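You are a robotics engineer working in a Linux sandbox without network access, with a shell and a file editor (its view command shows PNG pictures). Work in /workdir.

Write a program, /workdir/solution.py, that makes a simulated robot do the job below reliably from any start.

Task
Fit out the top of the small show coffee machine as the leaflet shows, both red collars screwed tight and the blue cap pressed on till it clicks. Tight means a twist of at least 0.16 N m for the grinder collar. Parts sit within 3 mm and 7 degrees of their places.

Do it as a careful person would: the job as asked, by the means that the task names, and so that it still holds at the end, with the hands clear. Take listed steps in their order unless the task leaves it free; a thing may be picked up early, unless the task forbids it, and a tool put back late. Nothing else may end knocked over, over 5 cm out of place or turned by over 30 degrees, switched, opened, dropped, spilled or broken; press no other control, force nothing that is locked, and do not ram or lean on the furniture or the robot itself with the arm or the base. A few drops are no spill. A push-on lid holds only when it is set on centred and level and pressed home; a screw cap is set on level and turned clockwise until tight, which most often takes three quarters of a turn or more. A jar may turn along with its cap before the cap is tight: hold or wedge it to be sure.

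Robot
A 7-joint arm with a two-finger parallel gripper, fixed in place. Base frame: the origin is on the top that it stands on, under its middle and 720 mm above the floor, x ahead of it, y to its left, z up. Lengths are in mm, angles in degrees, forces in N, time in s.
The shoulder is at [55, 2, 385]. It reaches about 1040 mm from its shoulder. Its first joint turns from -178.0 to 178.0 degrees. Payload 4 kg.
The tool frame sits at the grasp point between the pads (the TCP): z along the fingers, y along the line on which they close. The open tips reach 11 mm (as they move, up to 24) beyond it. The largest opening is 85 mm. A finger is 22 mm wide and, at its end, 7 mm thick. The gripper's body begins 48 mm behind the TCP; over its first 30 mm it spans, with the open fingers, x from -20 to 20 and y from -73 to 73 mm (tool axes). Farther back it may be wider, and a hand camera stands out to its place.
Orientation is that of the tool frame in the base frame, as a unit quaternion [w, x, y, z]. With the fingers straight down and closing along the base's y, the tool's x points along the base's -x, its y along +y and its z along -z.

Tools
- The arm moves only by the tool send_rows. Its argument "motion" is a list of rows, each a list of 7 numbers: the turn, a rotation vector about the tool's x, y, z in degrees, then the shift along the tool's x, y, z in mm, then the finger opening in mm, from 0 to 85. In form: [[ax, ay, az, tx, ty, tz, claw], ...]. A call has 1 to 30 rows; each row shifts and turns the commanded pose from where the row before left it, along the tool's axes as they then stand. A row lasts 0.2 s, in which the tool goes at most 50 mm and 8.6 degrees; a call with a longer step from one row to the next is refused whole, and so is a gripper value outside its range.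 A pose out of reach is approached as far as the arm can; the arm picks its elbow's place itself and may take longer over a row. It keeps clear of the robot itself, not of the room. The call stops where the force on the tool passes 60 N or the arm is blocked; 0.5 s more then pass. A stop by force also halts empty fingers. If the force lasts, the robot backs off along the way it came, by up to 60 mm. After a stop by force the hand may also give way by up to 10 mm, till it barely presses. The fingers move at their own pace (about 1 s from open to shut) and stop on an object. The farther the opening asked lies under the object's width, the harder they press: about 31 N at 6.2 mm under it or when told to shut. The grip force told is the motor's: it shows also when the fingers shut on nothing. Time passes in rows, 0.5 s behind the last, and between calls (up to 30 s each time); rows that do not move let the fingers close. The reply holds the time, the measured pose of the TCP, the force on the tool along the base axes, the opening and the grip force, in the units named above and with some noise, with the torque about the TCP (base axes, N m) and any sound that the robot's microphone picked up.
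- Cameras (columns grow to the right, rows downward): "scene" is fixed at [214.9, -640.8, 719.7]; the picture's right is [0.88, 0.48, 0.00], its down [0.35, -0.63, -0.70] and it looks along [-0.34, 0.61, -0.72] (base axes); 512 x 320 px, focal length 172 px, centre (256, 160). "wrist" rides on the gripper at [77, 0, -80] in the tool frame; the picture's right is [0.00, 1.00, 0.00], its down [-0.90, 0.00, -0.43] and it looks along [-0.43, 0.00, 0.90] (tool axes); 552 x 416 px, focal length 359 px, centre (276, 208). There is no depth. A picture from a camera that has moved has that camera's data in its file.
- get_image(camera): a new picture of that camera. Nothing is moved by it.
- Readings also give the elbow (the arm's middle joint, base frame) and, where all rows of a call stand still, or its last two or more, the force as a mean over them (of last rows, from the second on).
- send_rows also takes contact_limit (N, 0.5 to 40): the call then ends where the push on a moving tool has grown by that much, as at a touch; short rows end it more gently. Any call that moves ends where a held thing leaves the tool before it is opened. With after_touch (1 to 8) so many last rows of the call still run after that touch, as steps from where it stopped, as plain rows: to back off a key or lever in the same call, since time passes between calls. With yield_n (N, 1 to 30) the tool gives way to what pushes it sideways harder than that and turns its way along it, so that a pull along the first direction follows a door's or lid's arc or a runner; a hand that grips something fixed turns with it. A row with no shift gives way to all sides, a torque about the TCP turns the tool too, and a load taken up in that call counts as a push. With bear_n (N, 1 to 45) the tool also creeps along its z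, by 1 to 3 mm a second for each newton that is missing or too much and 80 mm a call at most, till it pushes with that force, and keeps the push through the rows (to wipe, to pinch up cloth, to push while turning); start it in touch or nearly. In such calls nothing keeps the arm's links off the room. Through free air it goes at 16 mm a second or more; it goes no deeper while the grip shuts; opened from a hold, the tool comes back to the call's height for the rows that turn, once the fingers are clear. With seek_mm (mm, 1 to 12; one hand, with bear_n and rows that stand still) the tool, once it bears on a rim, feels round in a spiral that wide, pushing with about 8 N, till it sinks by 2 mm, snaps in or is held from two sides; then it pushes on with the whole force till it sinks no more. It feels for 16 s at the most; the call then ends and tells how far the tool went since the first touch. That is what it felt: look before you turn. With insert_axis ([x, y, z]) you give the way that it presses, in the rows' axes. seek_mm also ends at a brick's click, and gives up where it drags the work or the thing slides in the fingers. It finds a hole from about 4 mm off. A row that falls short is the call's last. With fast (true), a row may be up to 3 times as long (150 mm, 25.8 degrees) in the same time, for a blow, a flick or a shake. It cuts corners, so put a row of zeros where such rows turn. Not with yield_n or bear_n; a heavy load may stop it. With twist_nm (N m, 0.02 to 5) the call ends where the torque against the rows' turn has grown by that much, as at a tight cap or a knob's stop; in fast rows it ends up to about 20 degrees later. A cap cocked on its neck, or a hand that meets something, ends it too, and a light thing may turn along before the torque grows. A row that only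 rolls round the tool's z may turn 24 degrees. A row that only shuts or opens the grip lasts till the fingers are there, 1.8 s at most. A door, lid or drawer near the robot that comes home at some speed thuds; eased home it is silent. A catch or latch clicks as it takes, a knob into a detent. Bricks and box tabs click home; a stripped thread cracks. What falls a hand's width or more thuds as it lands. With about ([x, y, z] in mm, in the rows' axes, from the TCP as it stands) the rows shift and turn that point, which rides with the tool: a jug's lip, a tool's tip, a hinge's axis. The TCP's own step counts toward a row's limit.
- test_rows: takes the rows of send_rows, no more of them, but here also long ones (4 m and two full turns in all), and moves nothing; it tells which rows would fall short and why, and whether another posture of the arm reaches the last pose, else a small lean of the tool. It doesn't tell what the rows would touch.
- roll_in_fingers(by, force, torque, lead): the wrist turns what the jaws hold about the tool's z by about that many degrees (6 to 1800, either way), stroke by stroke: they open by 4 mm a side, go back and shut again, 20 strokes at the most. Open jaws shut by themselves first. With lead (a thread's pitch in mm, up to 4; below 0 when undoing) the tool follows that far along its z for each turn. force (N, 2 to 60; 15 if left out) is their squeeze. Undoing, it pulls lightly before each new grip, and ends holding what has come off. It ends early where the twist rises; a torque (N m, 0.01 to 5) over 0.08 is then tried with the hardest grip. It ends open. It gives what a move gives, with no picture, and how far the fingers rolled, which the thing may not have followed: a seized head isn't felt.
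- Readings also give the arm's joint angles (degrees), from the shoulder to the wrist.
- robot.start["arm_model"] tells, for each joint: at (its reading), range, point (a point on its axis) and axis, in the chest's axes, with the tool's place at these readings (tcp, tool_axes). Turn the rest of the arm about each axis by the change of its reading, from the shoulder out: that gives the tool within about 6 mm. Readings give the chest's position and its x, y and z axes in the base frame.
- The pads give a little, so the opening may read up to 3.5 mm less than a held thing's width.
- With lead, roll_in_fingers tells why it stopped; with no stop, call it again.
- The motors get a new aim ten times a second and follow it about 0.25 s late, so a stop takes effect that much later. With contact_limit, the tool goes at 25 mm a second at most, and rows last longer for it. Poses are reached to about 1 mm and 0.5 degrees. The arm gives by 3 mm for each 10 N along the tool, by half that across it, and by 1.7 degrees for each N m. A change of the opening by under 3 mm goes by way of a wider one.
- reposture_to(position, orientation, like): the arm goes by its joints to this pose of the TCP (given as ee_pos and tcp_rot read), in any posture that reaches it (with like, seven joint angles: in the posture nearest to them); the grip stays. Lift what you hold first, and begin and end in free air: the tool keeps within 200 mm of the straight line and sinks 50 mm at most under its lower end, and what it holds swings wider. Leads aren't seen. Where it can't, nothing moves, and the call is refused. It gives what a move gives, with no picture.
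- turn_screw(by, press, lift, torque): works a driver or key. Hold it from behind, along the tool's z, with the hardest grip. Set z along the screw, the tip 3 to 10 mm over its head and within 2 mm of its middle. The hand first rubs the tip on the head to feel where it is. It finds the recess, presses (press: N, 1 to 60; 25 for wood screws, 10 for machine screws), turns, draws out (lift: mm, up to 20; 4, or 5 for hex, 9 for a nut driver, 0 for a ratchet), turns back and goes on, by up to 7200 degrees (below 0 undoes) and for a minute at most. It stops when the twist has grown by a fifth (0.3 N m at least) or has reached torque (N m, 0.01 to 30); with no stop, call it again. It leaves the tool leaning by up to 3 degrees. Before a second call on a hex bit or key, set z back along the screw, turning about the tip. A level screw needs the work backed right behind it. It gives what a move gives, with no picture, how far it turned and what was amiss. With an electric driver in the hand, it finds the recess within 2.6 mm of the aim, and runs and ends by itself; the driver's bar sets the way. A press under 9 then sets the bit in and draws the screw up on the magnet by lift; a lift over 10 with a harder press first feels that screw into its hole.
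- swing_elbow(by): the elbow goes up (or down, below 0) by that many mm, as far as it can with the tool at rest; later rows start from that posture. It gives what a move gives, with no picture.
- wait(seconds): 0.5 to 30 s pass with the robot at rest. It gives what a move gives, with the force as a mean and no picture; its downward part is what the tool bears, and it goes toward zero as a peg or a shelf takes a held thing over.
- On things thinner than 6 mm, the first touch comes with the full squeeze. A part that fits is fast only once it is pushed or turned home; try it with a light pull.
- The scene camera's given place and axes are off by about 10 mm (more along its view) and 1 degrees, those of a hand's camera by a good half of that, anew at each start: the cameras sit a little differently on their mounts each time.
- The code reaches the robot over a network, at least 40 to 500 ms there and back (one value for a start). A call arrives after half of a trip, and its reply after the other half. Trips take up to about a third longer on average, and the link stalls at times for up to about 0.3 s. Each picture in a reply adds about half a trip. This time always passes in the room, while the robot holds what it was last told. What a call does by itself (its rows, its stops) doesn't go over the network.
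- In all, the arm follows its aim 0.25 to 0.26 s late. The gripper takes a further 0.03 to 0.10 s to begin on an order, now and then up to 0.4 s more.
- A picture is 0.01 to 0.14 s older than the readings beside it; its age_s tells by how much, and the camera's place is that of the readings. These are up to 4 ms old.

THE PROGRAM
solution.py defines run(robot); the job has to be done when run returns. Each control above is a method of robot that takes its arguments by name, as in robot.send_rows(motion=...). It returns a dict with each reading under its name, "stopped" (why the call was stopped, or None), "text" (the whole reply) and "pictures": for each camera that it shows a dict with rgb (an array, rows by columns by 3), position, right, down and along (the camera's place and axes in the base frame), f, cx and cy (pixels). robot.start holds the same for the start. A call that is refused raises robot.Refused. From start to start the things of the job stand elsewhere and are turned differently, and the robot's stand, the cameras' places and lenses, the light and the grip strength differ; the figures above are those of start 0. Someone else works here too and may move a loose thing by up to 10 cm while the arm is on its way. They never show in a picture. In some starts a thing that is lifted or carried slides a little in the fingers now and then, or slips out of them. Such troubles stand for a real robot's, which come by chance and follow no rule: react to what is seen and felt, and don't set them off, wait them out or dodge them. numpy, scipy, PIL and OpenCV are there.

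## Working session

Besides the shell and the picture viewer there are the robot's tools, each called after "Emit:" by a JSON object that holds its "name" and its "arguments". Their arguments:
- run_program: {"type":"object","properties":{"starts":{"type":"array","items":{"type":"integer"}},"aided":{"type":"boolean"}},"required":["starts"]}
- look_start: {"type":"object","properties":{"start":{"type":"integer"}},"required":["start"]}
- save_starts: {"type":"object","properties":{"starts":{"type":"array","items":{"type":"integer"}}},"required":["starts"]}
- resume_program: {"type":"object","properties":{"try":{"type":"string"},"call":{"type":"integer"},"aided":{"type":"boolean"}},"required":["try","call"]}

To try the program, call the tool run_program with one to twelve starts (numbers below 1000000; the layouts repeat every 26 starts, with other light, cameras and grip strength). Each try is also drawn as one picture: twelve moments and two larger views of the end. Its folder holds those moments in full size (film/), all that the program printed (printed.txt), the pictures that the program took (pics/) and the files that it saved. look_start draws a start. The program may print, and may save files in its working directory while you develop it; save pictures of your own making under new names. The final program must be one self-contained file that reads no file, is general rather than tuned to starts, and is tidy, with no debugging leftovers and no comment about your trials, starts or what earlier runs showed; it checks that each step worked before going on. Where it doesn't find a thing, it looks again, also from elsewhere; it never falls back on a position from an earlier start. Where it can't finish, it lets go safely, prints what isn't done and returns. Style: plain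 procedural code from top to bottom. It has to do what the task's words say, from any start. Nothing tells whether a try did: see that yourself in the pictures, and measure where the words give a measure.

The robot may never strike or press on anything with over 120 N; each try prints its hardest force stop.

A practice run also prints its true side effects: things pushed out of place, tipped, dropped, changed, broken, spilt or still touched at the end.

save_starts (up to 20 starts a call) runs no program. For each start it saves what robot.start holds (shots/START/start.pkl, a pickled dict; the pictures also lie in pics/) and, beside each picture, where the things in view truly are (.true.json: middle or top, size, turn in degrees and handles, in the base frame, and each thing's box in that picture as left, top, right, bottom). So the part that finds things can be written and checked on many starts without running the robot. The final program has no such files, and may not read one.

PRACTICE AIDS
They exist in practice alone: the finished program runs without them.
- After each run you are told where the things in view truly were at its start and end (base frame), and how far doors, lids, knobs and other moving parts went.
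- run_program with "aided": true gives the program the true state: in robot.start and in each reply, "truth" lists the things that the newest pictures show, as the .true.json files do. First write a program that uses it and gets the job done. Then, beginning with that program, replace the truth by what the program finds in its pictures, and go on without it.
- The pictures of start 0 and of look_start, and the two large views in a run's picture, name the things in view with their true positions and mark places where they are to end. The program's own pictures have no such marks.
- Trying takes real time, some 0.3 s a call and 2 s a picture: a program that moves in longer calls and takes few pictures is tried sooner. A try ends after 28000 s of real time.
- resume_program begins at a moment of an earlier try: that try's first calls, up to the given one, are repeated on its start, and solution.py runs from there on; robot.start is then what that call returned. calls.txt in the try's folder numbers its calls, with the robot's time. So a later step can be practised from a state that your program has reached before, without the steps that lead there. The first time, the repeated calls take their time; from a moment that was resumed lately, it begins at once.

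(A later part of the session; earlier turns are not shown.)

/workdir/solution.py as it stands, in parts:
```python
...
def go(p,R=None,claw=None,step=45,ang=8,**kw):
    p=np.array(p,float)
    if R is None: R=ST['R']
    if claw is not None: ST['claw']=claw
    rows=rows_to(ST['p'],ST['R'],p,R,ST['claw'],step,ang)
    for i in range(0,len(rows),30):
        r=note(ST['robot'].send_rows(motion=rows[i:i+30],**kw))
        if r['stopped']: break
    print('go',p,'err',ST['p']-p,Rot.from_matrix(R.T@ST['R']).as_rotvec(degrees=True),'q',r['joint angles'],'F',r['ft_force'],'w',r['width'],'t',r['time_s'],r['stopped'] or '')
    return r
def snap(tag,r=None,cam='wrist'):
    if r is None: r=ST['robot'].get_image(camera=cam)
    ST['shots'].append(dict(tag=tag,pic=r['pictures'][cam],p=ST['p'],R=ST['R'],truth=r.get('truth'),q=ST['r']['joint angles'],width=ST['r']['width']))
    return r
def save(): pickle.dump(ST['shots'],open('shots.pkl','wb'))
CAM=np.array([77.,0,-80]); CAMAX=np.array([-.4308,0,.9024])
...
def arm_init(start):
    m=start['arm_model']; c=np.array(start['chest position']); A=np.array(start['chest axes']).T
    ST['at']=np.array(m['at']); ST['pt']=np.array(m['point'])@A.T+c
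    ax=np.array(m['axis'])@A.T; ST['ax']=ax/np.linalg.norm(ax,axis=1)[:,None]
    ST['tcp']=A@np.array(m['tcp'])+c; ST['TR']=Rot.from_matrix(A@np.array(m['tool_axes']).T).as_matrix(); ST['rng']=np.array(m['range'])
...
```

View /workdir/pics/a.png

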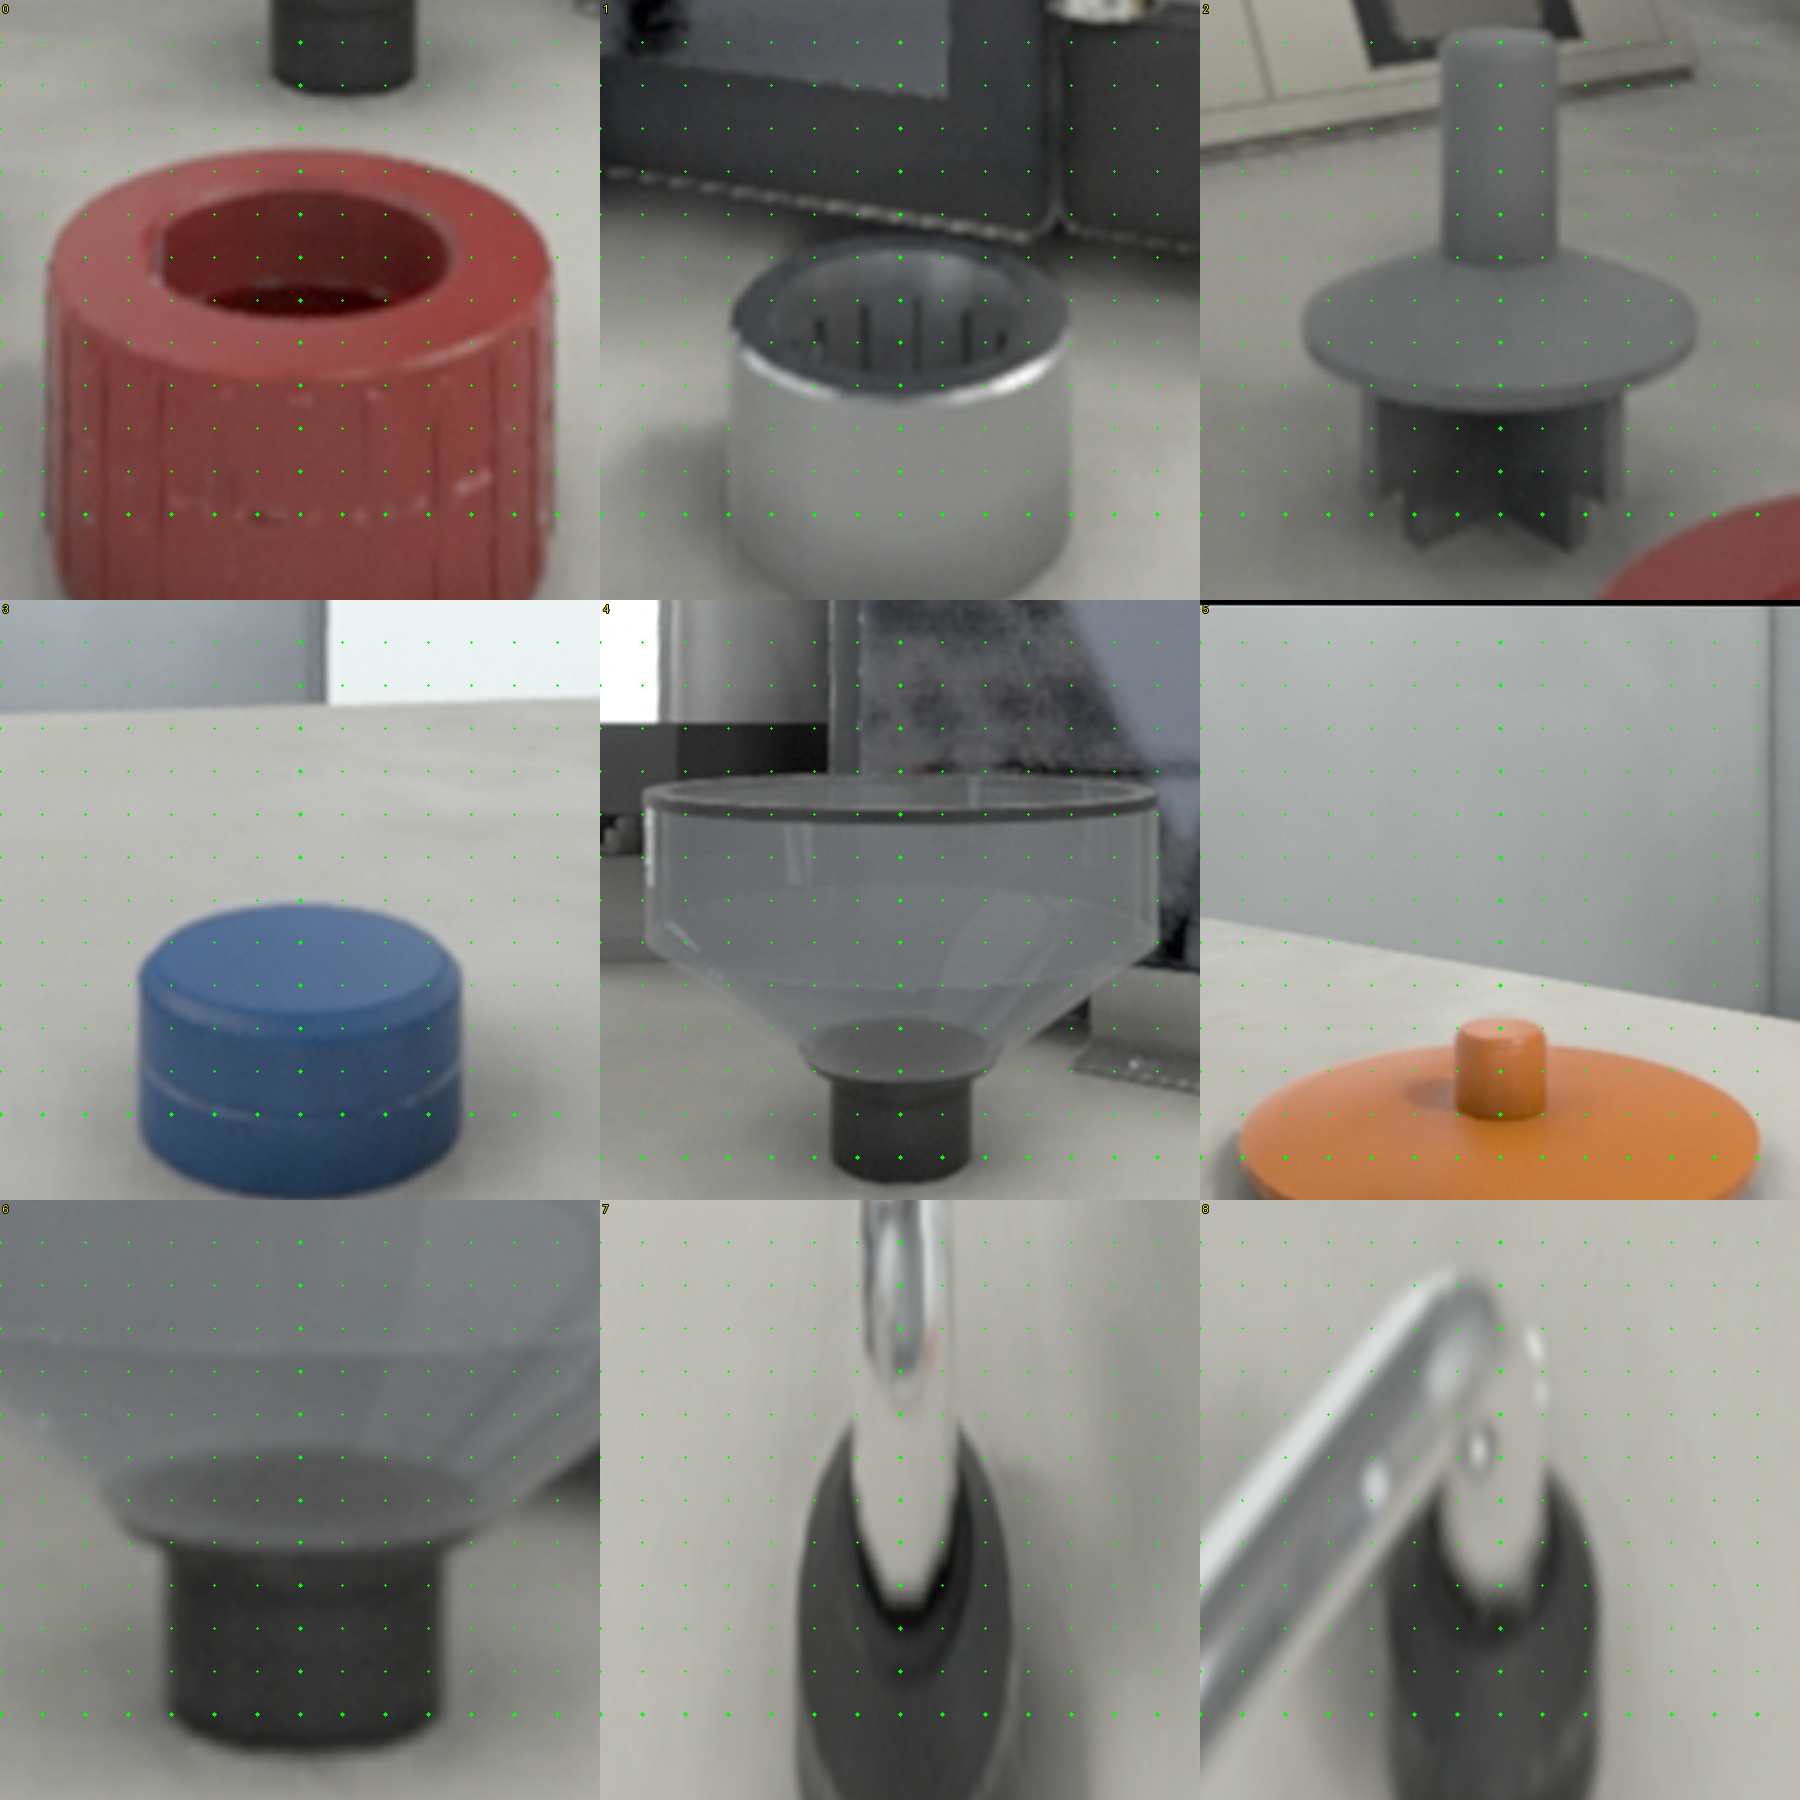

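```bash
cd /workdir; mkdir -p src; cat > src/a_base.py <<'E'
"""Fits out the top of the show coffee machine in the order of its leaflet.

Lengths are in mm and angles in degrees. A pose is a 4 x 4 matrix in the base frame.
A part's own frame has its origin in the middle of its foot and z along its axis.
"""
import cv2
import numpy as np
from scipy.optimize import least_squares
from scipy.spatial.transform import Rotation

# The arm and the hand.
SHOULDER = np.array([60.0, 0.0, 385.0])
UPPER_ARM, FOREARM, HAND = 420.8, 314.3, 309.5
JOINT_LIMITS = np.array([150.0, 120.0, 170.0, 141.0, 165.0, 113.0, 165.0])
CAMERA_PLACE = np.array([77.0, 0.0, -80.0])
CAMERA_AXIS = np.array([-0.4305, 0.0, 0.9026])

# The machine, in a frame on the table under the middle of its top, x toward its front.
TOP = 290.0
LABELS = np.array([[-39.95, -71.75, TOP + 0.4], [-40.1, 70.4, TOP + 0.4]])

state = {}


# ---------------------------------------------------------------- geometry

def shift(x=0.0, y=0.0, z=0.0):
    pose = np.eye(4)
    pose[:3, 3] = x, y, z
    return pose


def turn(x=0.0, y=0.0, z=0.0):
    pose = np.eye(4)
    pose[:3, :3] = cv2.Rodrigues(np.radians([x, y, z], dtype=float))[0]
    return pose


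def inverse(pose):
    return np.linalg.inv(pose)


def carried(pose, points):
    return np.asarray(points) @ pose[:3, :3].T + pose[:3, 3]


def length(vectors):
    return np.sqrt(np.square(vectors).sum(-1))


def rotation_between(start, end):
    return Rotation.from_matrix(start[:3, :3].T @ end[:3, :3]).as_rotvec(degrees=True)


def line(start, end, step, angle):
    """Evenly spaced poses on the straight way from start (left out) to end."""
    spin, way = rotation_between(start, end), end[:3, 3] - start[:3, 3]
    count = int(max(length(way) / step, length(spin) / angle)) + 1
    return [shift(*way * k / count) @ start @ turn(*spin * k / count) for k in range(1, count + 1)]


def hand_pose(place, heading, lean=0.0):
    """Fingers down at place, the camera toward heading, the wrist leaning away from it."""
    return shift(*place) @ turn(z=heading) @ turn(x=180) @ turn(y=lean)


def viewpoint(target, distance, heading, lean):
    return hand_pose(target, heading, lean) @ shift(*-(CAMERA_PLACE + distance * CAMERA_AXIS))


def bearing(place):
    return np.degrees(np.arctan2(place[1] - SHOULDER[1], place[0] - SHOULDER[0]))


def postures(poses):
    """Joint angles, elbow and wrist for each tool pose with the elbow up, and whether it is reached."""
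    poses = np.asarray(poses)
    wrist = poses[:, :3, 3] - HAND * poses[:, :3, 2]
    span = wrist - SHOULDER
    reach = np.clip(length(span), 150, UPPER_ARM + FOREARM - 1)
    pan = np.arctan2(span[:, 1], span[:, 0])
    bend = np.arccos((reach ** 2 - UPPER_ARM ** 2 - FOREARM ** 2) / (2 * UPPER_ARM * FOREARM))
    dip = (np.arctan2(length(span[:, :2]), span[:, 2])
           - np.arctan2(FOREARM * np.sin(bend), UPPER_ARM + FOREARM * np.cos(bend)))
    elbow = SHOULDER + UPPER_ARM * np.c_[np.sin(dip) * np.cos(pan), np.sin(dip) * np.sin(pan), np.cos(dip)]
    forearm = Rotation.from_euler("ZY", np.c_[pan, dip + bend]).as_matrix()
    rest = forearm.transpose(0, 2, 1) @ poses[:, :3, :3]
    joints = np.degrees(np.c_[pan, dip, 0 * pan, bend, -np.arctan2(rest[:, 1, 2], rest[:, 0, 2]),
                              np.arccos(np.clip(rest[:, 2, 2], -1, 1)), np.arctan2(rest[:, 2, 1], rest[:, 2, 0])])
    reached = (np.abs(joints) < JOINT_LIMITS).all(1) & (joints[:, 3] > 16) & (joints[:, 5] > 12)
    return joints, elbow, wrist, reached


# ---------------------------------------------------------------- moving

def note(reply):
    w, x, y, z = reply["tcp_rot"]
    state["tool"] = shift(*reply["ee_pos"])
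    state["tool"][:3, :3] = Rotation.from_quat([x, y, z, w]).as_matrix()
    state["reply"] = reply
    return reply


def send(rows, **options):
    motion = [[float(value) for value in row] + [float(state["claw"])] for row in rows]
    return note(state["robot"].send_rows(motion=motion, **options))


def follow(poses, **options):
    """Takes the tool through closely spaced poses; tells whether nothing stopped it."""
    rows = [[*rotation_between(a, b), *(inverse(a) @ b)[:3, 3]] for a, b in zip([state["tool"]] + poses, poses)]
    return not any(send(rows[k:k + 30], **options)["stopped"] for k in range(0, len(rows), 30))


def move(pose, step=35.0, **options):
    return follow(line(state["tool"], pose, step, 7.0), **options)


def reposture(pose):
    """Goes to pose by the joints and ends with the elbow up."""
    x, y, z, w = Rotation.from_matrix(pose[:3, :3]).as_quat().tolist()
    try:
        reply = state["robot"].reposture_to(position=pose[:3, 3].tolist(), orientation=[w, x, y, z],
                                            like=postures([pose])[0][0].tolist())
    except state["robot"].Refused:
        return False
    return not note(reply)["stopped"]
E
cat > dev/x4.py <<'E'
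import pickle
def run(robot):
    state.update(robot=robot,claw=85); note(robot.start); shots=[]
    def s(tag,pose):
        ok=reposture(pose); print(tag,ok,postures([pose])[0][0].round(1),state['reply']['joint angles'],state['reply']['time_s'])
        r=robot.get_image(camera='wrist'); shots.append(dict(tag=tag,pic=r['pictures']['wrist'],tool=state['tool'],truth=r.get('truth'),width=state['reply']['width'])); return shots[-1]['pic']
    p=s('first',viewpoint((300,30,TOP),400,0,10))
    rgb=p['rgb'].astype('f4'); o=rgb[...,0]-rgb[...,2]; o=cv2.morphologyEx(o,cv2.MORPH_TOPHAT,np.ones((9,9)))*(cv2.morphologyEx(rgb[...,0],cv2.MORPH_OPEN,np.ones((9,9)))<110)*(cv2.blur(rgb[...,0],(61,61))<120)
    v,u=np.unravel_index(cv2.blur(o,(41,9)).argmax(),o.shape)
    d=p['along']+p['right']*(u-p['cx'])/p['f']+p['down']*(v-p['cy'])/p['f']; c=p['position']+d*(TOP-p['position'][2])/d[2]-[0,71,0]
    print('labels',c)
    if not(200<c[0]<380 and abs(c[1])<250): c=np.array([290,30,TOP])
    for off,dist,head,lean in (((0,0),260,-90,0),((-20,0),200,-40,25),((-40,0),200,0,-5),((0,0),220,45,25),((0,0),260,90,0)):
        s('cal',viewpoint(c+[*off,0],dist,head,lean))
    ym=c[1]
    for x,y in ((400,ym+270),(130,max(430,ym+270)),(380,620),(590,ym),(400,ym-270),(380,-560),(200,min(-340,ym-250))):
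        s('survey',viewpoint((x,y,0),500,bearing((x,y)),25))
    pickle.dump(shots,open('shots.pkl','wb'))
E
cat src/a_base.py dev/x4.py > solution.py; python3 - <<'E'
import solution as s, pickle, numpy as np
for p,yaw,pitch in (([300,-380,400],-164,-25),([383.95,562.17,170.],130,-45),([400,-30,540],-90,0)):
    print(s.postures([s.hand_pose(p,yaw+180,pitch)])[0])
E
```

```text
[[-43.24159943  27.93736171  -0.          76.10431089  21.29611899
   89.41451779  56.48047878]]
[[ 40.33526494  60.90566467   0.          68.79416983 -52.55955709
   62.94414045 -59.76122311]]
[[-5.04245107e+00  4.11941783e+00 -0.00000000e+00  7.76881583e+01
  -2.21415508e-16  9.81924239e+01  9.50424511e+01]]
```

Emit:
{"name": "run_program", "arguments": {"starts": [0,1,2,3,4,5,6,7,8], "aided": true}}

```text
start 0: the program ran to its end; ended at 51 s after 26 calls; force stops 0; side effects: none; picture: runs/008_start0/film.png
truly, at the start (base frame, mm): cup warming pan middle [479.0, -293.0, 10.0], turned 97.0 degrees; cup rail middle [480.0, 398.0, 29.0], turned 89.0 degrees; ring burr middle [383.0, -156.0, 12.0], turned 101.0 degrees; empty bean hopper middle [252.0, -196.0, 43.0], turned 77.0 degrees; finger guard middle [249.0, -319.0, 28.0], turned -158.0 degrees; house lid middle [300.0, -492.0, 15.0], turned -81.0 degrees; finger guard middle [316.0, 381.0, 28.0], turned 139.0 degrees; tablet chute cap middle [431.0, -456.0, 10.0], turned 115.0 degrees; grinder collar middle [344.0, -318.0, 16.0], turned 100.0 degrees
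truly, at the end (base frame, mm): cup warming pan middle [479.0, -293.0, 10.0], turned 97.0 degrees; ring burr middle [383.0, -156.0, 12.0], turned 101.0 degrees; empty bean hopper middle [252.0, -196.0, 43.0], turned 77.0 degrees; finger guard middle [249.0, -319.0, 28.0], turned -158.0 degrees; house lid middle [300.0, -492.0, 15.0], turned -81.0 degrees; tablet chute cap middle [431.0, -456.0, 10.0], turned 115.0 degrees; grinder collar middle [344.0, -318.0, 16.0], turned 100.0 degrees
first True [ 7.4 -9.4  0.  83.1  1.3 96.3 -7.1] [5.5, -9.3, -1.3, 83.0, 1.0, 96.5, -6.5] 7.5
labels [294.95430988  57.9637015  290.        ]
cal True [  5.6 -10.3   0.  108.5   0.   81.8 -95.6] [1.4, -10.3, -3.0, 108.4, -0.6, 81.7, -94.4] 13.0
cal True [  61.6  -13.8    0.   127.9   25.6   73.  -110.8] [58.7, -13.8, -2.1, 127.9, 25.4, 72.6, -109.8] 16.4
cal True [ 13.6  -6.8   0.  116.3  -1.2  75.3 -13.2] [14.0, -6.7, 0.7, 116.3, -1.2, 75.3, -13.0] 22.3
cal True [-26.3 -23.9  -0.  129.5 -25.6  68.1  79.7] [-23.1, -24.1, 1.9, 129.6, -24.5, 67.4, 77.8] 27.9
cal True [ 21.6  -7.9   0.  106.6   0.   81.3  68.4] [20.1, -7.7, -1.1, 106.4, -0.1, 81.6, 68.7] 30.9
survey True [ 44.    3.2   0.  111.1   0.   40.6   0. ] [41.8, 3.4, -2.0, 111.0, 0.1, 40.8, 0.3] 35.4
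survey True [ 80.8  -1.7   0.  116.2   0.   40.5  -0. ] [58.4, -1.3, -21.5, 115.6, -1.3, 40.6, 1.5] 38.0
survey True [62.7 32.7  0.  68.9  0.  53.3 -0. ] [61.2, 32.9, -2.7, 68.6, 2.0, 53.7, -1.0] 41.0
survey True [  6.2  11.1   0.  101.8   0.   42.1  -0. ] [6.2, 11.1, 0.3, 101.9, -0.5, 42.0, 0.6] 44.5
survey True [-31.9  -6.7  -0.  120.6   0.   41.1  -0. ] [-30.0, -7.0, 2.3, 120.9, -0.1, 40.9, 0.4] 47.2
survey True [-60.3  25.5  -0.   81.    0.   48.5  -0. ] [-59.9, 25.6, 0.8, 80.8, -0.4, 48.7, 0.6] 50.0
survey False [-67.6 -11.6  -0.  124.4   0.   42.2  -0. ] [-59.9, 25.6, 0.8, 80.8, -0.4, 48.7, 0.6] 50.0

start 1: the program ran to its end; ended at 48 s after 26 calls; force stops 0; side effects: none; picture: runs/008_start1/film.png
truly, at the start (base frame, mm): cup warming pan middle [487.0, -330.0, 10.0], turned 96.0 degrees; cup rail middle [502.0, 224.0, 29.0], turned 87.0 degrees; ring burr middle [387.0, -293.0, 12.0], turned 67.0 degrees; empty bean hopper middle [253.0, -324.0, 43.0], turned -171.0 degrees; finger guard middle [319.0, -624.0, 28.0], turned 158.0 degrees; house lid middle [254.0, -509.0, 15.0], turned 175.0 degrees; ring burr middle [360.0, 185.0, 12.0], turned -85.0 degrees; empty bean hopper middle [243.0, 214.0, 43.0], turned -78.0 degrees; finger guard middle [426.0, 401.0, 28.0], turned 3.0 degrees; decaf lid middle [154.0, 381.0, 15.0], turned -132.0 degrees; tablet chute cap middle [434.0, -539.0, 10.0], turned -73.0 degrees; grinder collar middle [377.0, -423.0, 16.0], turned 73.0 degrees; grinder collar middle [386.0, 281.0, 16.0], turned 18.0 degrees
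truly, at the end (base frame, mm): cup warming pan middle [487.0, -330.0, 10.0], turned 96.0 degrees; ring burr middle [387.0, -293.0, 12.0], turned 67.0 degrees; empty bean hopper middle [253.0, -324.0, 43.0], turned -171.0 degrees; finger guard middle [319.0, -624.0, 28.0], turned 158.0 degrees; house lid middle [254.0, -509.0, 15.0], turned 175.0 degrees; decaf lid middle [154.0, 381.0, 15.0], turned -132.0 degrees; tablet chute cap middle [434.0, -539.0, 10.0], turned -73.0 degrees; grinder collar middle [377.0, -423.0, 16.0], turned 73.0 degrees
first True [ 7.4 -9.4  0.  83.1  1.3 96.3 -7.1] [7.2, -9.4, 0.1, 83.1, 1.3, 96.4, -7.0] 8.2
labels [298.96858161 -53.40877158 290.        ]
cal True [-20.3  -7.6  -0.  106.4   0.   81.2 -69.7] [-16.4, -7.7, 3.7, 106.6, 0.4, 81.2, -70.1] 12.4
cal True [ 29.6 -27.4   0.  134.6  25.7  65.9 -78.9] [26.6, -27.6, -1.1, 134.6, 25.0, 65.0, -76.8] 15.5
cal True [-12.4  -6.3  -0.  116.    1.1  75.3  12. ] [-7.4, -6.6, 4.4, 116.1, 1.8, 75.2, 11.2] 20.9
cal False [-54.2 -11.6  -0.  122.4 -25.6  75.  107.3] [-7.4, -6.6, 4.4, 116.1, 1.8, 75.2, 11.2] 20.9
cal True [ -4.4  -9.8  -0.  108.1  -0.   81.7  94.4] [-2.2, -9.8, 2.0, 108.1, 0.4, 81.7, 94.0] 26.4
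survey True [ 32.5  -6.3   0.  120.3   0.   41.   -0. ] [28.0, -6.2, -3.5, 120.1, -1.2, 41.1, 1.5] 32.2
survey True [ 80.8  -1.7   0.  116.2   0.   40.5  -0. ] [69.8, -1.6, -10.7, 116.0, -0.2, 40.6, 0.1] 35.3
survey True [62.7 32.7  0.  68.9  0.  53.3 -0. ] [60.9, 32.8, -2.7, 68.9, 1.6, 53.2, -0.6] 38.4
survey True [ -5.8  11.1  -0.  101.9   0.   42.1  -0. ] [-3.7, 11.0, 2.8, 102.0, -1.4, 41.9, 1.4] 42.4
survey True [-43.6   2.8  -0.  111.6   0.   40.6  -0. ] [-39.1, 2.6, 5.3, 111.8, -1.3, 40.5, 1.6] 45.2
survey True [-60.3  25.5  -0.   81.    0.   48.5  -0. ] [-59.8, 25.7, 1.0, 80.7, -0.8, 48.9, 0.9] 47.6
survey False [-67.6 -11.6  -0.  124.4   0.   42.2  -0. ] [-59.8, 25.7, 1.0, 80.7, -0.8, 48.9, 0.9] 47.6

start 2: the program ran to its end; ended at 50 s after 26 calls; force stops 0; side effects: none; picture: runs/008_start2/film.png
truly, at the start (base frame, mm): cup warming pan middle [465.0, -253.0, 10.0], turned 88.0 degrees; cup rail middle [497.0, 382.0, 29.0], turned 92.0 degrees; ring burr middle [362.0, -156.0, 12.0], turned 153.0 degrees; empty bean hopper middle [246.0, -298.0, 43.0], turned 0.0 degrees; finger guard middle [275.0, -439.0, 28.0], turned 177.0 degrees; house lid middle [361.0, -550.0, 15.0], turned 14.0 degrees; ring burr middle [390.0, 406.0, 12.0], turned 4.0 degrees; empty bean hopper middle [193.0, 287.0, 43.0], turned -127.0 degrees; finger guard middle [391.0, 263.0, 28.0], turned 167.0 degrees; decaf lid middle [158.0, 582.0, 15.0], turned -115.0 degrees; tablet chute cap middle [473.0, -441.0, 10.0], turned 23.0 degrees; grinder collar middle [361.0, -304.0, 16.0], turned 86.0 degrees; grinder collar middle [324.0, 559.0, 16.0], turned 17.0 degrees
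truly, at the end (base frame, mm): cup warming pan middle [465.0, -253.0, 10.0], turned 88.0 degrees; cup rail middle [497.0, 382.0, 29.0], turned 92.0 degrees; empty bean hopper middle [246.0, -298.0, 43.0], turned 0.0 degrees; finger guard middle [275.0, -439.0, 28.0], turned 177.0 degrees; house lid middle [361.0, -550.0, 15.0], turned 14.0 degrees; ring burr middle [390.0, 406.0, 12.0], turned 4.0 degrees; empty bean hopper middle [193.0, 287.0, 43.0], turned -127.0 degrees; finger guard middle [391.0, 263.0, 28.0], turned 167.0 degrees; decaf lid middle [158.0, 582.0, 15.0], turned -115.0 degrees; tablet chute cap middle [473.0, -441.0, 10.0], turned 23.0 degrees; grinder collar middle [361.0, -304.0, 16.0], turned 86.0 degrees; grinder collar middle [324.0, 559.0, 16.0], turned 17.0 degrees
first True [ 7.4 -9.4  0.  83.1  1.3 96.3 -7.1] [7.9, -9.2, 0.5, 82.9, 1.4, 96.6, -6.9] 8.7
labels [278.49033394  81.73857408 290.        ]
cal True [  12.1  -12.1    0.   109.8   -0.    82.3 -102.1] [9.9, -12.3, -1.2, 109.9, -0.4, 82.1, -101.1] 14.3
cal True [  69.   -11.5    0.   126.3   24.4   75.2 -117.4] [69.7, -11.6, 0.6, 126.5, 24.7, 75.2, -117.6] 17.8
cal True [ 20.1  -8.    0.  117.4  -1.8  75.4 -19.6] [19.2, -8.1, -0.5, 117.3, -1.8, 75.4, -19.1] 23.6
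cal True [-18.9 -28.2  -0.  131.1 -24.3  67.4  71.4] [-16.3, -28.3, 1.2, 131.0, -23.1, 67.0, 69.3] 28.9
cal True [ 28.1  -8.6   0.  107.2   0.   81.4  61.9] [26.4, -8.6, -1.0, 107.1, -0.4, 81.5, 62.6] 31.7
survey True [ 46.    5.4   0.  108.7   0.   40.9  -0. ] [44.4, 5.5, -1.7, 108.6, 0.6, 40.9, -0.4] 35.7
survey True [ 80.8  -1.7   0.  116.2   0.   40.5  -0. ] [59.7, -1.5, -20.0, 115.9, -1.6, 40.3, 2.1] 38.2
survey True [62.7 32.7  0.  68.9  0.  53.3 -0. ] [61.5, 32.7, -1.9, 69.1, 1.4, 53.2, -0.7] 41.1
survey True [  8.8  11.5   0.  101.3   0.   42.2  -0. ] [9.2, 11.5, 0.9, 101.1, -0.6, 42.5, 0.8] 44.4
survey True [-29.   -8.4  -0.  122.    0.   41.4  -0. ] [-27.8, -8.6, 1.5, 122.0, -0.1, 41.6, 0.3] 47.1
survey True [-60.3  25.5  -0.   81.    0.   48.5  -0. ] [-59.8, 25.5, 1.1, 81.1, -0.9, 48.4, 1.0] 49.9
survey False [-67.6 -11.6  -0.  124.4   0.   42.2  -0. ] [-59.8, 25.5, 1.1, 81.1, -0.9, 48.4, 1.0] 49.9

start 3: the program ran to its end; ended at 47 s after 26 calls; force stops 0; side effects: none; picture: runs/008_start3/film.png
truly, at the start (base frame, mm): cup warming pan middle [479.0, -277.0, 10.0], turned 87.0 degrees; cup rail middle [439.0, 516.0, 29.0], turned 118.0 degrees; ring burr middle [145.0, -130.0, 12.0], turned 175.0 degrees; empty bean hopper middle [259.0, -328.0, 43.0], turned -3.0 degrees; finger guard middle [385.0, -241.0, 28.0], turned -18.0 degrees; house lid middle [271.0, -585.0, 15.0], turned -101.0 degrees; decaf lid middle [151.0, 517.0, 15.0], turned -95.0 degrees; tablet chute cap middle [303.0, -433.0, 10.0], turned -128.0 degrees; grinder collar middle [443.0, -485.0, 16.0], turned -16.0 degrees
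truly, at the end (base frame, mm): cup warming pan middle [479.0, -277.0, 10.0], turned 87.0 degrees; cup rail middle [439.0, 516.0, 29.0], turned 118.0 degrees; ring burr middle [145.0, -130.0, 12.0], turned 175.0 degrees; empty bean hopper middle [259.0, -328.0, 43.0], turned -3.0 degrees; finger guard middle [385.0, -241.0, 28.0], turned -18.0 degrees; house lid middle [271.0, -585.0, 15.0], turned -101.0 degrees; decaf lid middle [151.0, 517.0, 15.0], turned -95.0 degrees; tablet chute cap middle [303.0, -433.0, 10.0], turned -128.0 degrees; grinder collar middle [443.0, -485.0, 16.0], turned -16.0 degrees
first True [ 7.4 -9.4  0.  83.1  1.3 96.3 -7.1] [6.5, -9.5, -0.2, 83.2, 0.9, 96.2, -6.4] 7.8
labels [290.67198046  -5.67995399 290.        ]
cal True [-10.  -10.5  -0.  108.7   0.   81.9 -80. ] [-11.2, -10.6, -0.5, 108.6, -0.3, 81.9, -79.4] 12.3
cal True [ 50.  -23.    0.  132.9  26.4  72.1 -98.7] [48.3, -23.2, -0.6, 133.0, 26.2, 71.5, -97.5] 15.8
cal True [-1.400e+00 -8.400e+00 -0.000e+00  1.176e+02  1.000e-01  7.570e+01
  1.300e+00] [1.7, -8.5, 2.7, 117.7, 0.7, 75.7, 0.5] 21.7
cal False [-47.  -18.1  -0.  126.6 -26.   74.2  99.8] [1.7, -8.5, 2.7, 117.7, 0.7, 75.7, 0.5] 21.7
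cal True [  7.2 -10.8   0.  108.9   0.   81.9  82.8] [9.6, -10.8, 1.9, 108.8, 0.6, 82.2, 82.2] 26.8
survey True [ 37.9  -2.4   0.  116.9   0.   40.6  -0. ] [28.7, -2.1, -8.4, 116.5, -1.1, 40.7, 1.3] 31.9
survey True [ 80.8  -1.7   0.  116.2   0.   40.5  -0. ] [66.7, -1.4, -13.3, 115.7, -0.9, 40.6, 1.2] 34.9
survey True [62.7 32.7  0.  68.9  0.  53.3 -0. ] [61.5, 33.0, -2.2, 68.5, 1.9, 53.7, -1.1] 37.9
survey True [ -0.6  10.7  -0.  102.3   0.   42.   -0. ] [0.3, 10.7, 1.6, 102.2, -0.9, 42.2, 1.1] 41.6
survey True [-39.   -1.5  -0.  115.9   0.   40.5  -0. ] [-26.5, -1.9, 12.7, 116.3, 0.3, 40.7, 0.2] 44.1
survey True [-60.3  25.5  -0.   81.    0.   48.5  -0. ] [-59.6, 25.4, 1.3, 81.2, -1.1, 48.3, 1.0] 46.7
survey False [-67.6 -11.6  -0.  124.4   0.   42.2  -0. ] [-59.6, 25.4, 1.3, 81.2, -1.1, 48.3, 1.0] 46.7

start 4: the program ran to its end; ended at 59 s after 26 calls; force stops 0; side effects: none; picture: runs/008_start4/film.png
truly, at the start (base frame, mm): cup warming pan middle [492.0, -200.0, 10.0], turned 92.0 degrees; cup rail middle [485.0, 391.0, 29.0], turned 103.0 degrees; ring burr middle [387.0, -86.0, 12.0], turned 158.0 degrees; empty bean hopper middle [272.0, -154.0, 43.0], turned 79.0 degrees; finger guard middle [238.0, -292.0, 28.0], turned -161.0 degrees; house lid middle [318.0, -428.0, 15.0], turned 89.0 degrees; ring burr middle [341.0, 312.0, 12.0], turned 151.0 degrees; finger guard middle [417.0, 634.0, 28.0], turned 155.0 degrees; tablet chute cap middle [455.0, -428.0, 10.0], turned -31.0 degrees; grinder collar middle [378.0, -306.0, 16.0], turned -165.0 degrees; grinder collar middle [324.0, 520.0, 16.0], turned 82.0 degrees
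truly, at the end (base frame, mm): cup warming pan middle [492.0, -200.0, 10.0], turned 92.0 degrees; ring burr middle [387.0, -86.0, 12.0], turned 158.0 degrees; empty bean hopper middle [272.0, -154.0, 43.0], turned 79.0 degrees; finger guard middle [238.0, -292.0, 28.0], turned -161.0 degrees; house lid middle [318.0, -428.0, 15.0], turned 89.0 degrees; tablet chute cap middle [455.0, -428.0, 10.0], turned -31.0 degrees; grinder collar middle [378.0, -306.0, 16.0], turned -165.0 degrees
first True [ 7.4 -9.4  0.  83.1  1.3 96.3 -7.1] [8.3, -9.5, 1.0, 83.1, 1.5, 96.4, -7.0] 8.4
labels [284.55991659 121.75673237 290.        ]
cal True [  21.1   -9.6    0.   108.    -0.    81.6 -111.1] [17.0, -9.7, -2.9, 108.0, -0.6, 81.6, -109.9] 15.5
cal True [  71.1   -5.6    0.   121.7   24.1   74.8 -119.7] [66.3, -5.5, -4.2, 121.6, 24.0, 74.5, -119.1] 19.4
cal True [ 28.   -4.9   0.  114.7  -2.4  74.6 -27.2] [27.0, -4.8, -0.9, 114.6, -2.3, 74.8, -27.2] 25.9
cal True [  2.7 -28.1   0.  131.1 -19.3  59.4  49.6] [4.1, -28.1, 0.8, 131.0, -18.5, 59.4, 48.6] 31.5
cal True [ 34.9  -5.    0.  104.1   0.   80.8  55.1] [32.4, -5.1, -2.1, 104.2, -0.1, 80.7, 55.7] 34.6
survey True [ 49.    9.3   0.  104.1   0.   41.6  -0. ] [47.4, 9.2, -1.6, 104.2, 0.2, 41.4, 0.0] 39.2
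survey True [ 80.8  -1.7   0.  116.2   0.   40.5  -0. ] [70.0, -1.6, -10.5, 116.0, -0.2, 40.5, 0.0] 42.4
survey True [62.7 32.7  0.  68.9  0.  53.3 -0. ] [61.0, 32.7, -2.5, 69.1, 1.4, 53.1, -0.4] 46.2
survey True [ 12.9  12.5   0.  100.    0.   42.5  -0. ] [13.9, 12.5, 1.4, 100.0, -0.6, 42.6, 0.7] 50.3
survey True [-23.6 -11.1  -0.  124.    0.   42.1  -0. ] [-23.4, -11.1, 0.8, 124.0, -0.5, 42.3, 1.0] 53.6
survey True [-60.3  25.5  -0.   81.    0.   48.5  -0. ] [-59.2, 25.4, 1.9, 81.2, -1.4, 48.3, 1.2] 57.4
survey False [-67.6 -11.6  -0.  124.4   0.   42.2  -0. ] [-59.2, 25.4, 1.9, 81.2, -1.4, 48.3, 1.2] 57.4

start 5: the program ran to its end; ended at 51 s after 26 calls; force stops 0; side effects: none; picture: runs/008_start5/film.png
truly, at the start (base frame, mm): cup warming pan middle [475.0, -391.0, 10.0], turned 90.0 degrees; ring burr middle [381.0, -223.0, 12.0], turned -13.0 degrees; empty bean hopper middle [257.0, -271.0, 43.0], turned 39.0 degrees; finger guard middle [416.0, -531.0, 28.0], turned -3.0 degrees; house lid middle [281.0, -519.0, 15.0], turned 95.0 degrees; finger guard middle [529.0, 80.0, 28.0], turned -10.0 degrees; decaf lid middle [317.0, 502.0, 15.0], turned -110.0 degrees; tablet chute cap middle [378.0, -287.0, 10.0], turned 78.0 degrees; grinder collar middle [377.0, -401.0, 16.0], turned 82.0 degrees
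truly, at the end (base frame, mm): cup warming pan middle [475.0, -391.0, 10.0], turned 90.0 degrees; ring burr middle [381.0, -223.0, 12.0], turned -13.0 degrees; empty bean hopper middle [257.0, -271.0, 43.0], turned 39.0 degrees; finger guard middle [416.0, -531.0, 28.0], turned -3.0 degrees; house lid middle [281.0, -519.0, 15.0], turned 95.0 degrees; finger guard middle [529.0, 80.0, 28.0], turned -10.0 degrees; decaf lid middle [317.0, 502.0, 15.0], turned -110.0 degrees; tablet chute cap middle [378.0, -287.0, 10.0], turned 78.0 degrees; grinder collar middle [377.0, -401.0, 16.0], turned 82.0 degrees
first True [ 7.4 -9.4  0.  83.1  1.3 96.3 -7.1] [5.6, -9.3, -1.0, 83.0, 0.9, 96.4, -6.6] 7.4
labels [287.57479864 -52.08160436 290.        ]
cal True [-20.9  -9.2  -0.  107.7   0.   81.5 -69.1] [-18.1, -9.3, 2.5, 107.8, 0.5, 81.5, -69.5] 11.7
cal True [ 33.6 -29.1   0.  135.2  25.8  68.5 -82.1] [35.4, -29.2, 0.9, 135.3, 26.5, 69.0, -83.2] 15.3
cal True [-12.6  -8.   -0.  117.3   1.1  75.5  12.3] [-10.8, -8.3, 1.6, 117.5, 1.5, 75.4, 11.6] 21.4
cal False [-56.6 -12.7  -0.  123.2 -25.2  76.3 109.2] [-10.8, -8.3, 1.6, 117.5, 1.5, 75.4, 11.6] 21.4
cal True [ -4.3 -11.4  -0.  109.3  -0.   82.1  94.3] [-1.8, -11.7, 1.9, 109.4, 0.5, 82.0, 93.6] 27.1
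survey True [ 32.7  -6.2   0.  120.2   0.   41.   -0. ] [27.5, -6.1, -4.3, 120.1, -1.4, 41.1, 1.9] 33.0
survey True [ 80.8  -1.7   0.  116.2   0.   40.5  -0. ] [66.7, -1.4, -13.4, 115.8, -0.9, 40.6, 1.2] 36.5
survey True [62.7 32.7  0.  68.9  0.  53.3 -0. ] [61.2, 32.8, -2.4, 68.8, 1.9, 53.3, -1.0] 39.9
survey True [ -5.6  11.1  -0.  101.9   0.   42.1  -0. ] [-5.7, 11.0, 0.4, 101.9, -0.6, 42.0, 0.8] 44.1
survey True [-43.4   2.7  -0.  111.7   0.   40.6  -0. ] [-40.4, 2.4, 3.6, 112.0, -0.8, 40.3, 1.2] 47.1
survey True [-60.3  25.5  -0.   81.    0.   48.5  -0. ] [-59.5, 25.6, 1.4, 80.8, -1.0, 48.8, 0.9] 49.9
survey False [-67.6 -11.6  -0.  124.4   0.   42.2  -0. ] [-59.5, 25.6, 1.4, 80.8, -1.0, 48.8, 0.9] 49.9

start 6: the program ran to its end; ended at 50 s after 26 calls; force stops 0; side effects: none; picture: runs/008_start6/film.png
truly, at the start (base frame, mm): cup rail middle [479.0, 281.0, 29.0], turned -70.0 degrees; ring burr middle [517.0, 105.0, 12.0], turned -81.0 degrees; finger guard middle [387.0, -525.0, 28.0], turned 129.0 degrees; house lid middle [264.0, -458.0, 15.0], turned 14.0 degrees; ring burr middle [390.0, 462.0, 12.0], turned 34.0 degrees; empty bean hopper middle [117.0, 321.0, 43.0], turned -78.0 degrees; finger guard middle [243.0, 433.0, 28.0], turned 40.0 degrees; decaf lid middle [136.0, 557.0, 15.0], turned 164.0 degrees; grinder collar middle [344.0, 615.0, 16.0], turned 136.0 degrees
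truly, at the end (base frame, mm): cup warming pan middle [470.0, -263.0, 10.0], turned 92.0 degrees; cup rail middle [479.0, 281.0, 29.0], turned -70.0 degrees; ring burr middle [517.0, 105.0, 12.0], turned -81.0 degrees; empty bean hopper middle [298.0, -284.0, 43.0], turned 112.0 degrees; finger guard middle [387.0, -525.0, 28.0], turned 129.0 degrees; house lid middle [264.0, -458.0, 15.0], turned 14.0 degrees; ring burr middle [390.0, 462.0, 12.0], turned 34.0 degrees; empty bean hopper middle [117.0, 321.0, 43.0], turned -78.0 degrees; finger guard middle [243.0, 433.0, 28.0], turned 40.0 degrees; decaf lid middle [136.0, 557.0, 15.0], turned 164.0 degrees; tablet chute cap middle [384.0, -429.0, 10.0], turned 169.0 degrees; grinder collar middle [344.0, 615.0, 16.0], turned 136.0 degrees
first True [ 7.4 -9.4  0.  83.1  1.3 96.3 -7.1] [9.4, -9.4, 1.9, 83.1, 1.4, 96.5, -7.0] 6.8
labels [287.93081294  49.85388669 290.        ]
cal True [  3.7 -11.4   0.  109.3  -0.   82.1 -93.7] [1.7, -11.5, -1.3, 109.3, -0.2, 82.1, -92.9] 12.4
cal True [  62.4  -15.5    0.   128.9   25.4   73.9 -111.2] [58.5, -15.5, -2.4, 128.9, 24.9, 73.2, -109.4] 16.1
cal True [ 12.1  -8.    0.  117.3  -1.1  75.6 -11.8] [14.6, -8.1, 2.6, 117.4, -0.8, 75.6, -12.0] 22.2
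cal False [-30.9 -24.3  -0.  129.6 -25.8  70.2  83.8] [14.6, -8.1, 2.6, 117.4, -0.8, 75.6, -12.0] 22.2
cal True [ 20.4  -9.3   0.  107.7   0.   81.6  69.6] [20.7, -9.2, 0.7, 107.7, -0.1, 81.6, 70.0] 28.0
survey True [ 43.3   2.5   0.  111.9   0.   40.6  -0. ] [41.3, 2.5, -1.5, 111.8, -0.7, 40.8, 1.1] 32.9
survey True [ 80.8  -1.7   0.  116.2   0.   40.5  -0. ] [58.4, -1.4, -21.7, 115.7, -0.8, 40.6, 0.9] 35.7
survey True [62.7 32.7  0.  68.9  0.  53.3 -0. ] [62.2, 32.8, -0.6, 68.9, 0.6, 53.4, -0.3] 39.0
survey True [  5.4  11.    0.  101.9   0.   42.   -0. ] [5.1, 11.0, 0.1, 101.9, -0.5, 42.1, 0.7] 42.8
survey True [-32.9  -6.1  -0.  120.1   0.   41.   -0. ] [-30.2, -6.1, 2.9, 120.0, 0.1, 41.2, -0.1] 45.7
survey True [-60.3  25.5  -0.   81.    0.   48.5  -0. ] [-58.8, 25.4, 2.3, 81.1, -1.4, 48.3, 1.0] 48.8
survey False [-67.6 -11.6  -0.  124.4   0.   42.2  -0. ] [-58.8, 25.4, 2.3, 81.1, -1.4, 48.3, 1.0] 48.8

start 7: the program ran to its end; ended at 51 s after 26 calls; force stops 0; side effects: none; picture: runs/008_start7/film.png
truly, at the start (base frame, mm): cup warming pan middle [478.0, -202.0, 10.0], turned -77.0 degrees; cup rail middle [469.0, 328.0, 29.0], turned -99.0 degrees; empty bean hopper middle [273.0, -253.0, 43.0], turned 78.0 degrees; ring burr middle [380.0, 279.0, 12.0], turned -8.0 degrees; empty bean hopper middle [150.0, 316.0, 43.0], turned 80.0 degrees; finger guard middle [337.0, 485.0, 28.0], turned -114.0 degrees; decaf lid middle [106.0, 560.0, 15.0], turned -15.0 degrees; grinder collar middle [500.0, -449.0, 16.0], turned 64.0 degrees; grinder collar middle [359.0, 391.0, 16.0], turned 4.0 degrees
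truly, at the end (base frame, mm): cup warming pan middle [478.0, -202.0, 10.0], turned -77.0 degrees; cup rail middle [469.0, 328.0, 29.0], turned -99.0 degrees; ring burr middle [373.0, -413.0, 12.0], turned -160.0 degrees; empty bean hopper middle [273.0, -253.0, 43.0], turned 78.0 degrees; house lid middle [258.0, -439.0, 15.0], turned -18.0 degrees; ring burr middle [380.0, 279.0, 12.0], turned -8.0 degrees; empty bean hopper middle [150.0, 316.0, 43.0], turned 80.0 degrees; finger guard middle [337.0, 485.0, 28.0], turned -114.0 degrees; decaf lid middle [106.0, 560.0, 15.0], turned -15.0 degrees; tablet chute cap middle [382.0, -493.0, 10.0], turned -87.0 degrees; grinder collar middle [500.0, -449.0, 16.0], turned 64.0 degrees; grinder collar middle [359.0, 391.0, 16.0], turned 4.0 degrees
first True [ 7.4 -9.4  0.  83.1  1.3 96.3 -7.1] [8.1, -9.5, 0.9, 83.2, 1.3, 96.3, -6.9] 7.9
labels [294.09204106  42.50863033 290.        ]
cal True [  1.9 -10.5   0.  108.7  -0.   81.9 -91.9] [0.4, -10.6, -0.9, 108.7, -0.2, 81.9, -91.4] 13.1
cal True [  59.5  -16.     0.   129.3   25.9   72.9 -108.5] [57.2, -16.0, -1.0, 129.1, 25.5, 72.6, -106.9] 16.5
cal True [ 10.1  -7.3   0.  116.8  -0.9  75.5  -9.8] [13.2, -7.4, 2.7, 116.8, -0.3, 75.6, -10.4] 22.4
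cal True [-32.2 -22.8  -0.  129.  -26.   70.   85.4] [-31.6, -22.7, 0.5, 128.9, -25.6, 70.0, 85.1] 28.1
cal True [ 18.3  -8.8   0.  107.3   0.   81.5  71.7] [18.0, -8.7, -0.2, 107.2, 0.1, 81.6, 71.9] 31.3
survey True [ 42.6   1.8   0.  112.7   0.   40.5  -0. ] [31.2, 2.1, -11.6, 112.4, 0.8, 40.5, -0.5] 35.8
survey True [ 80.8  -1.7   0.  116.2   0.   40.5  -0. ] [80.0, -1.6, -0.8, 115.8, 0.3, 41.0, -0.3] 38.8
survey True [62.7 32.7  0.  68.9  0.  53.3 -0. ] [62.4, 32.9, -0.1, 68.6, -0.1, 53.7, 0.3] 41.8
survey True [  4.6  10.9   0.  102.    0.   42.   -0. ] [5.5, 10.9, 1.4, 102.0, -0.5, 42.1, 0.6] 45.3
survey True [-33.8  -5.5  -0.  119.6   0.   40.9  -0. ] [-32.3, -5.7, 1.9, 119.8, -0.4, 40.7, 0.5] 47.9
survey True [-60.3  25.5  -0.   81.    0.   48.5  -0. ] [-59.7, 25.6, 1.1, 80.8, -0.8, 48.7, 1.0] 50.8
survey False [-67.6 -11.6  -0.  124.4   0.   42.2  -0. ] [-59.7, 25.6, 1.1, 80.8, -0.8, 48.7, 1.0] 50.8

start 8: the program ran to its end; ended at 61 s after 26 calls; force stops 0; side effects: none; picture: runs/008_start8/film.png
truly, at the start (base frame, mm): cup warming pan middle [487.0, -252.0, 10.0], turned 95.0 degrees; cup rail middle [513.0, 370.0, 29.0], turned 86.0 degrees; ring burr middle [362.0, -140.0, 12.0], turned -103.0 degrees; empty bean hopper middle [266.0, -256.0, 43.0], turned 89.0 degrees; finger guard middle [385.0, -219.0, 28.0], turned 169.0 degrees; house lid middle [305.0, -546.0, 15.0], turned 149.0 degrees; tablet chute cap middle [503.0, -409.0, 10.0], turned 4.0 degrees; grinder collar middle [259.0, -391.0, 16.0], turned -132.0 degrees; grinder collar middle [338.0, 340.0, 16.0], turned -73.0 degrees
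truly, at the end (base frame, mm): cup warming pan middle [487.0, -252.0, 10.0], turned 95.0 degrees; cup rail middle [513.0, 370.0, 29.0], turned 86.0 degrees; ring burr middle [362.0, -140.0, 12.0], turned -103.0 degrees; empty bean hopper middle [266.0, -256.0, 43.0], turned 89.0 degrees; finger guard middle [385.0, -219.0, 28.0], turned 169.0 degrees; house lid middle [305.0, -546.0, 15.0], turned 149.0 degrees; tablet chute cap middle [503.0, -409.0, 10.0], turned 4.0 degrees; grinder collar middle [259.0, -391.0, 16.0], turned -132.0 degrees
first True [ 7.4 -9.4  0.  83.1  1.3 96.3 -7.1] [7.2, -9.3, 0.0, 83.0, 1.3, 96.4, -6.9] 8.4
labels [278.42920976  52.89726432 290.        ]
cal True [  4.7 -12.7   0.  110.2  -0.   82.4 -94.7] [3.4, -13.0, -0.5, 110.4, -0.2, 82.3, -93.7] 14.4
cal True [  65.6  -15.7    0.   129.1   24.9   75.2 -113.9] [65.9, -15.6, 0.7, 128.9, 24.9, 75.3, -113.5] 18.7
cal True [ 13.3  -9.3   0.  118.3  -1.2  75.8 -13. ] [15.7, -9.3, 2.1, 118.4, -0.8, 75.7, -13.3] 25.4
cal True [-32.  -26.   -0.  130.3 -25.7  71.6  84.4] [-29.5, -26.2, 1.4, 130.4, -24.9, 71.0, 82.9] 31.9
cal True [ 21.9 -10.4   0.  108.5   0.   81.8  68.1] [21.3, -10.3, -0.4, 108.5, 0.0, 81.8, 68.1] 35.7
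survey True [ 43.5   2.8   0.  111.6   0.   40.6  -0. ] [32.3, 3.1, -11.3, 111.3, 0.6, 40.6, -0.4] 40.8
survey True [ 80.8  -1.7   0.  116.2   0.   40.5  -0. ] [76.9, -1.7, -3.5, 116.1, -0.5, 40.5, 0.7] 44.4
survey True [62.7 32.7  0.  68.9  0.  53.3 -0. ] [62.5, 32.8, 0.2, 68.8, -0.5, 53.6, 0.4] 48.1
survey True [  5.7  11.1   0.  101.9   0.   42.1  -0. ] [7.4, 10.9, 2.4, 101.9, -1.2, 42.2, 1.2] 52.3
survey True [-32.6  -6.3  -0.  120.3   0.   41.   -0. ] [-31.3, -6.5, 1.7, 120.5, -0.4, 40.8, 0.9] 55.5
survey True [-60.3  25.5  -0.   81.    0.   48.5  -0. ] [-59.6, 25.5, 1.3, 80.9, -1.2, 48.6, 0.8] 58.9
survey False [-67.6 -11.6  -0.  124.4   0.   42.2  -0. ] [-59.6, 25.5, 1.3, 80.9, -1.2, 48.6, 0.8] 58.9
```

```bash
cd /workdir; grep -c False runs/*/printed.txt
```

```text
runs/004_start0/printed.txt:0
runs/005_start0/printed.txt:0
runs/006_start52/printed.txt:0
runs/007_start0/printed.txt:0
runs/008_start0/printed.txt:1
runs/008_start1/printed.txt:2
runs/008_start2/printed.txt:1
runs/008_start3/printed.txt:2
runs/008_start4/printed.txt:1
runs/008_start5/printed.txt:2
runs/008_start6/printed.txt:2
runs/008_start7/printed.txt:1
runs/008_start8/printed.txt:1
```

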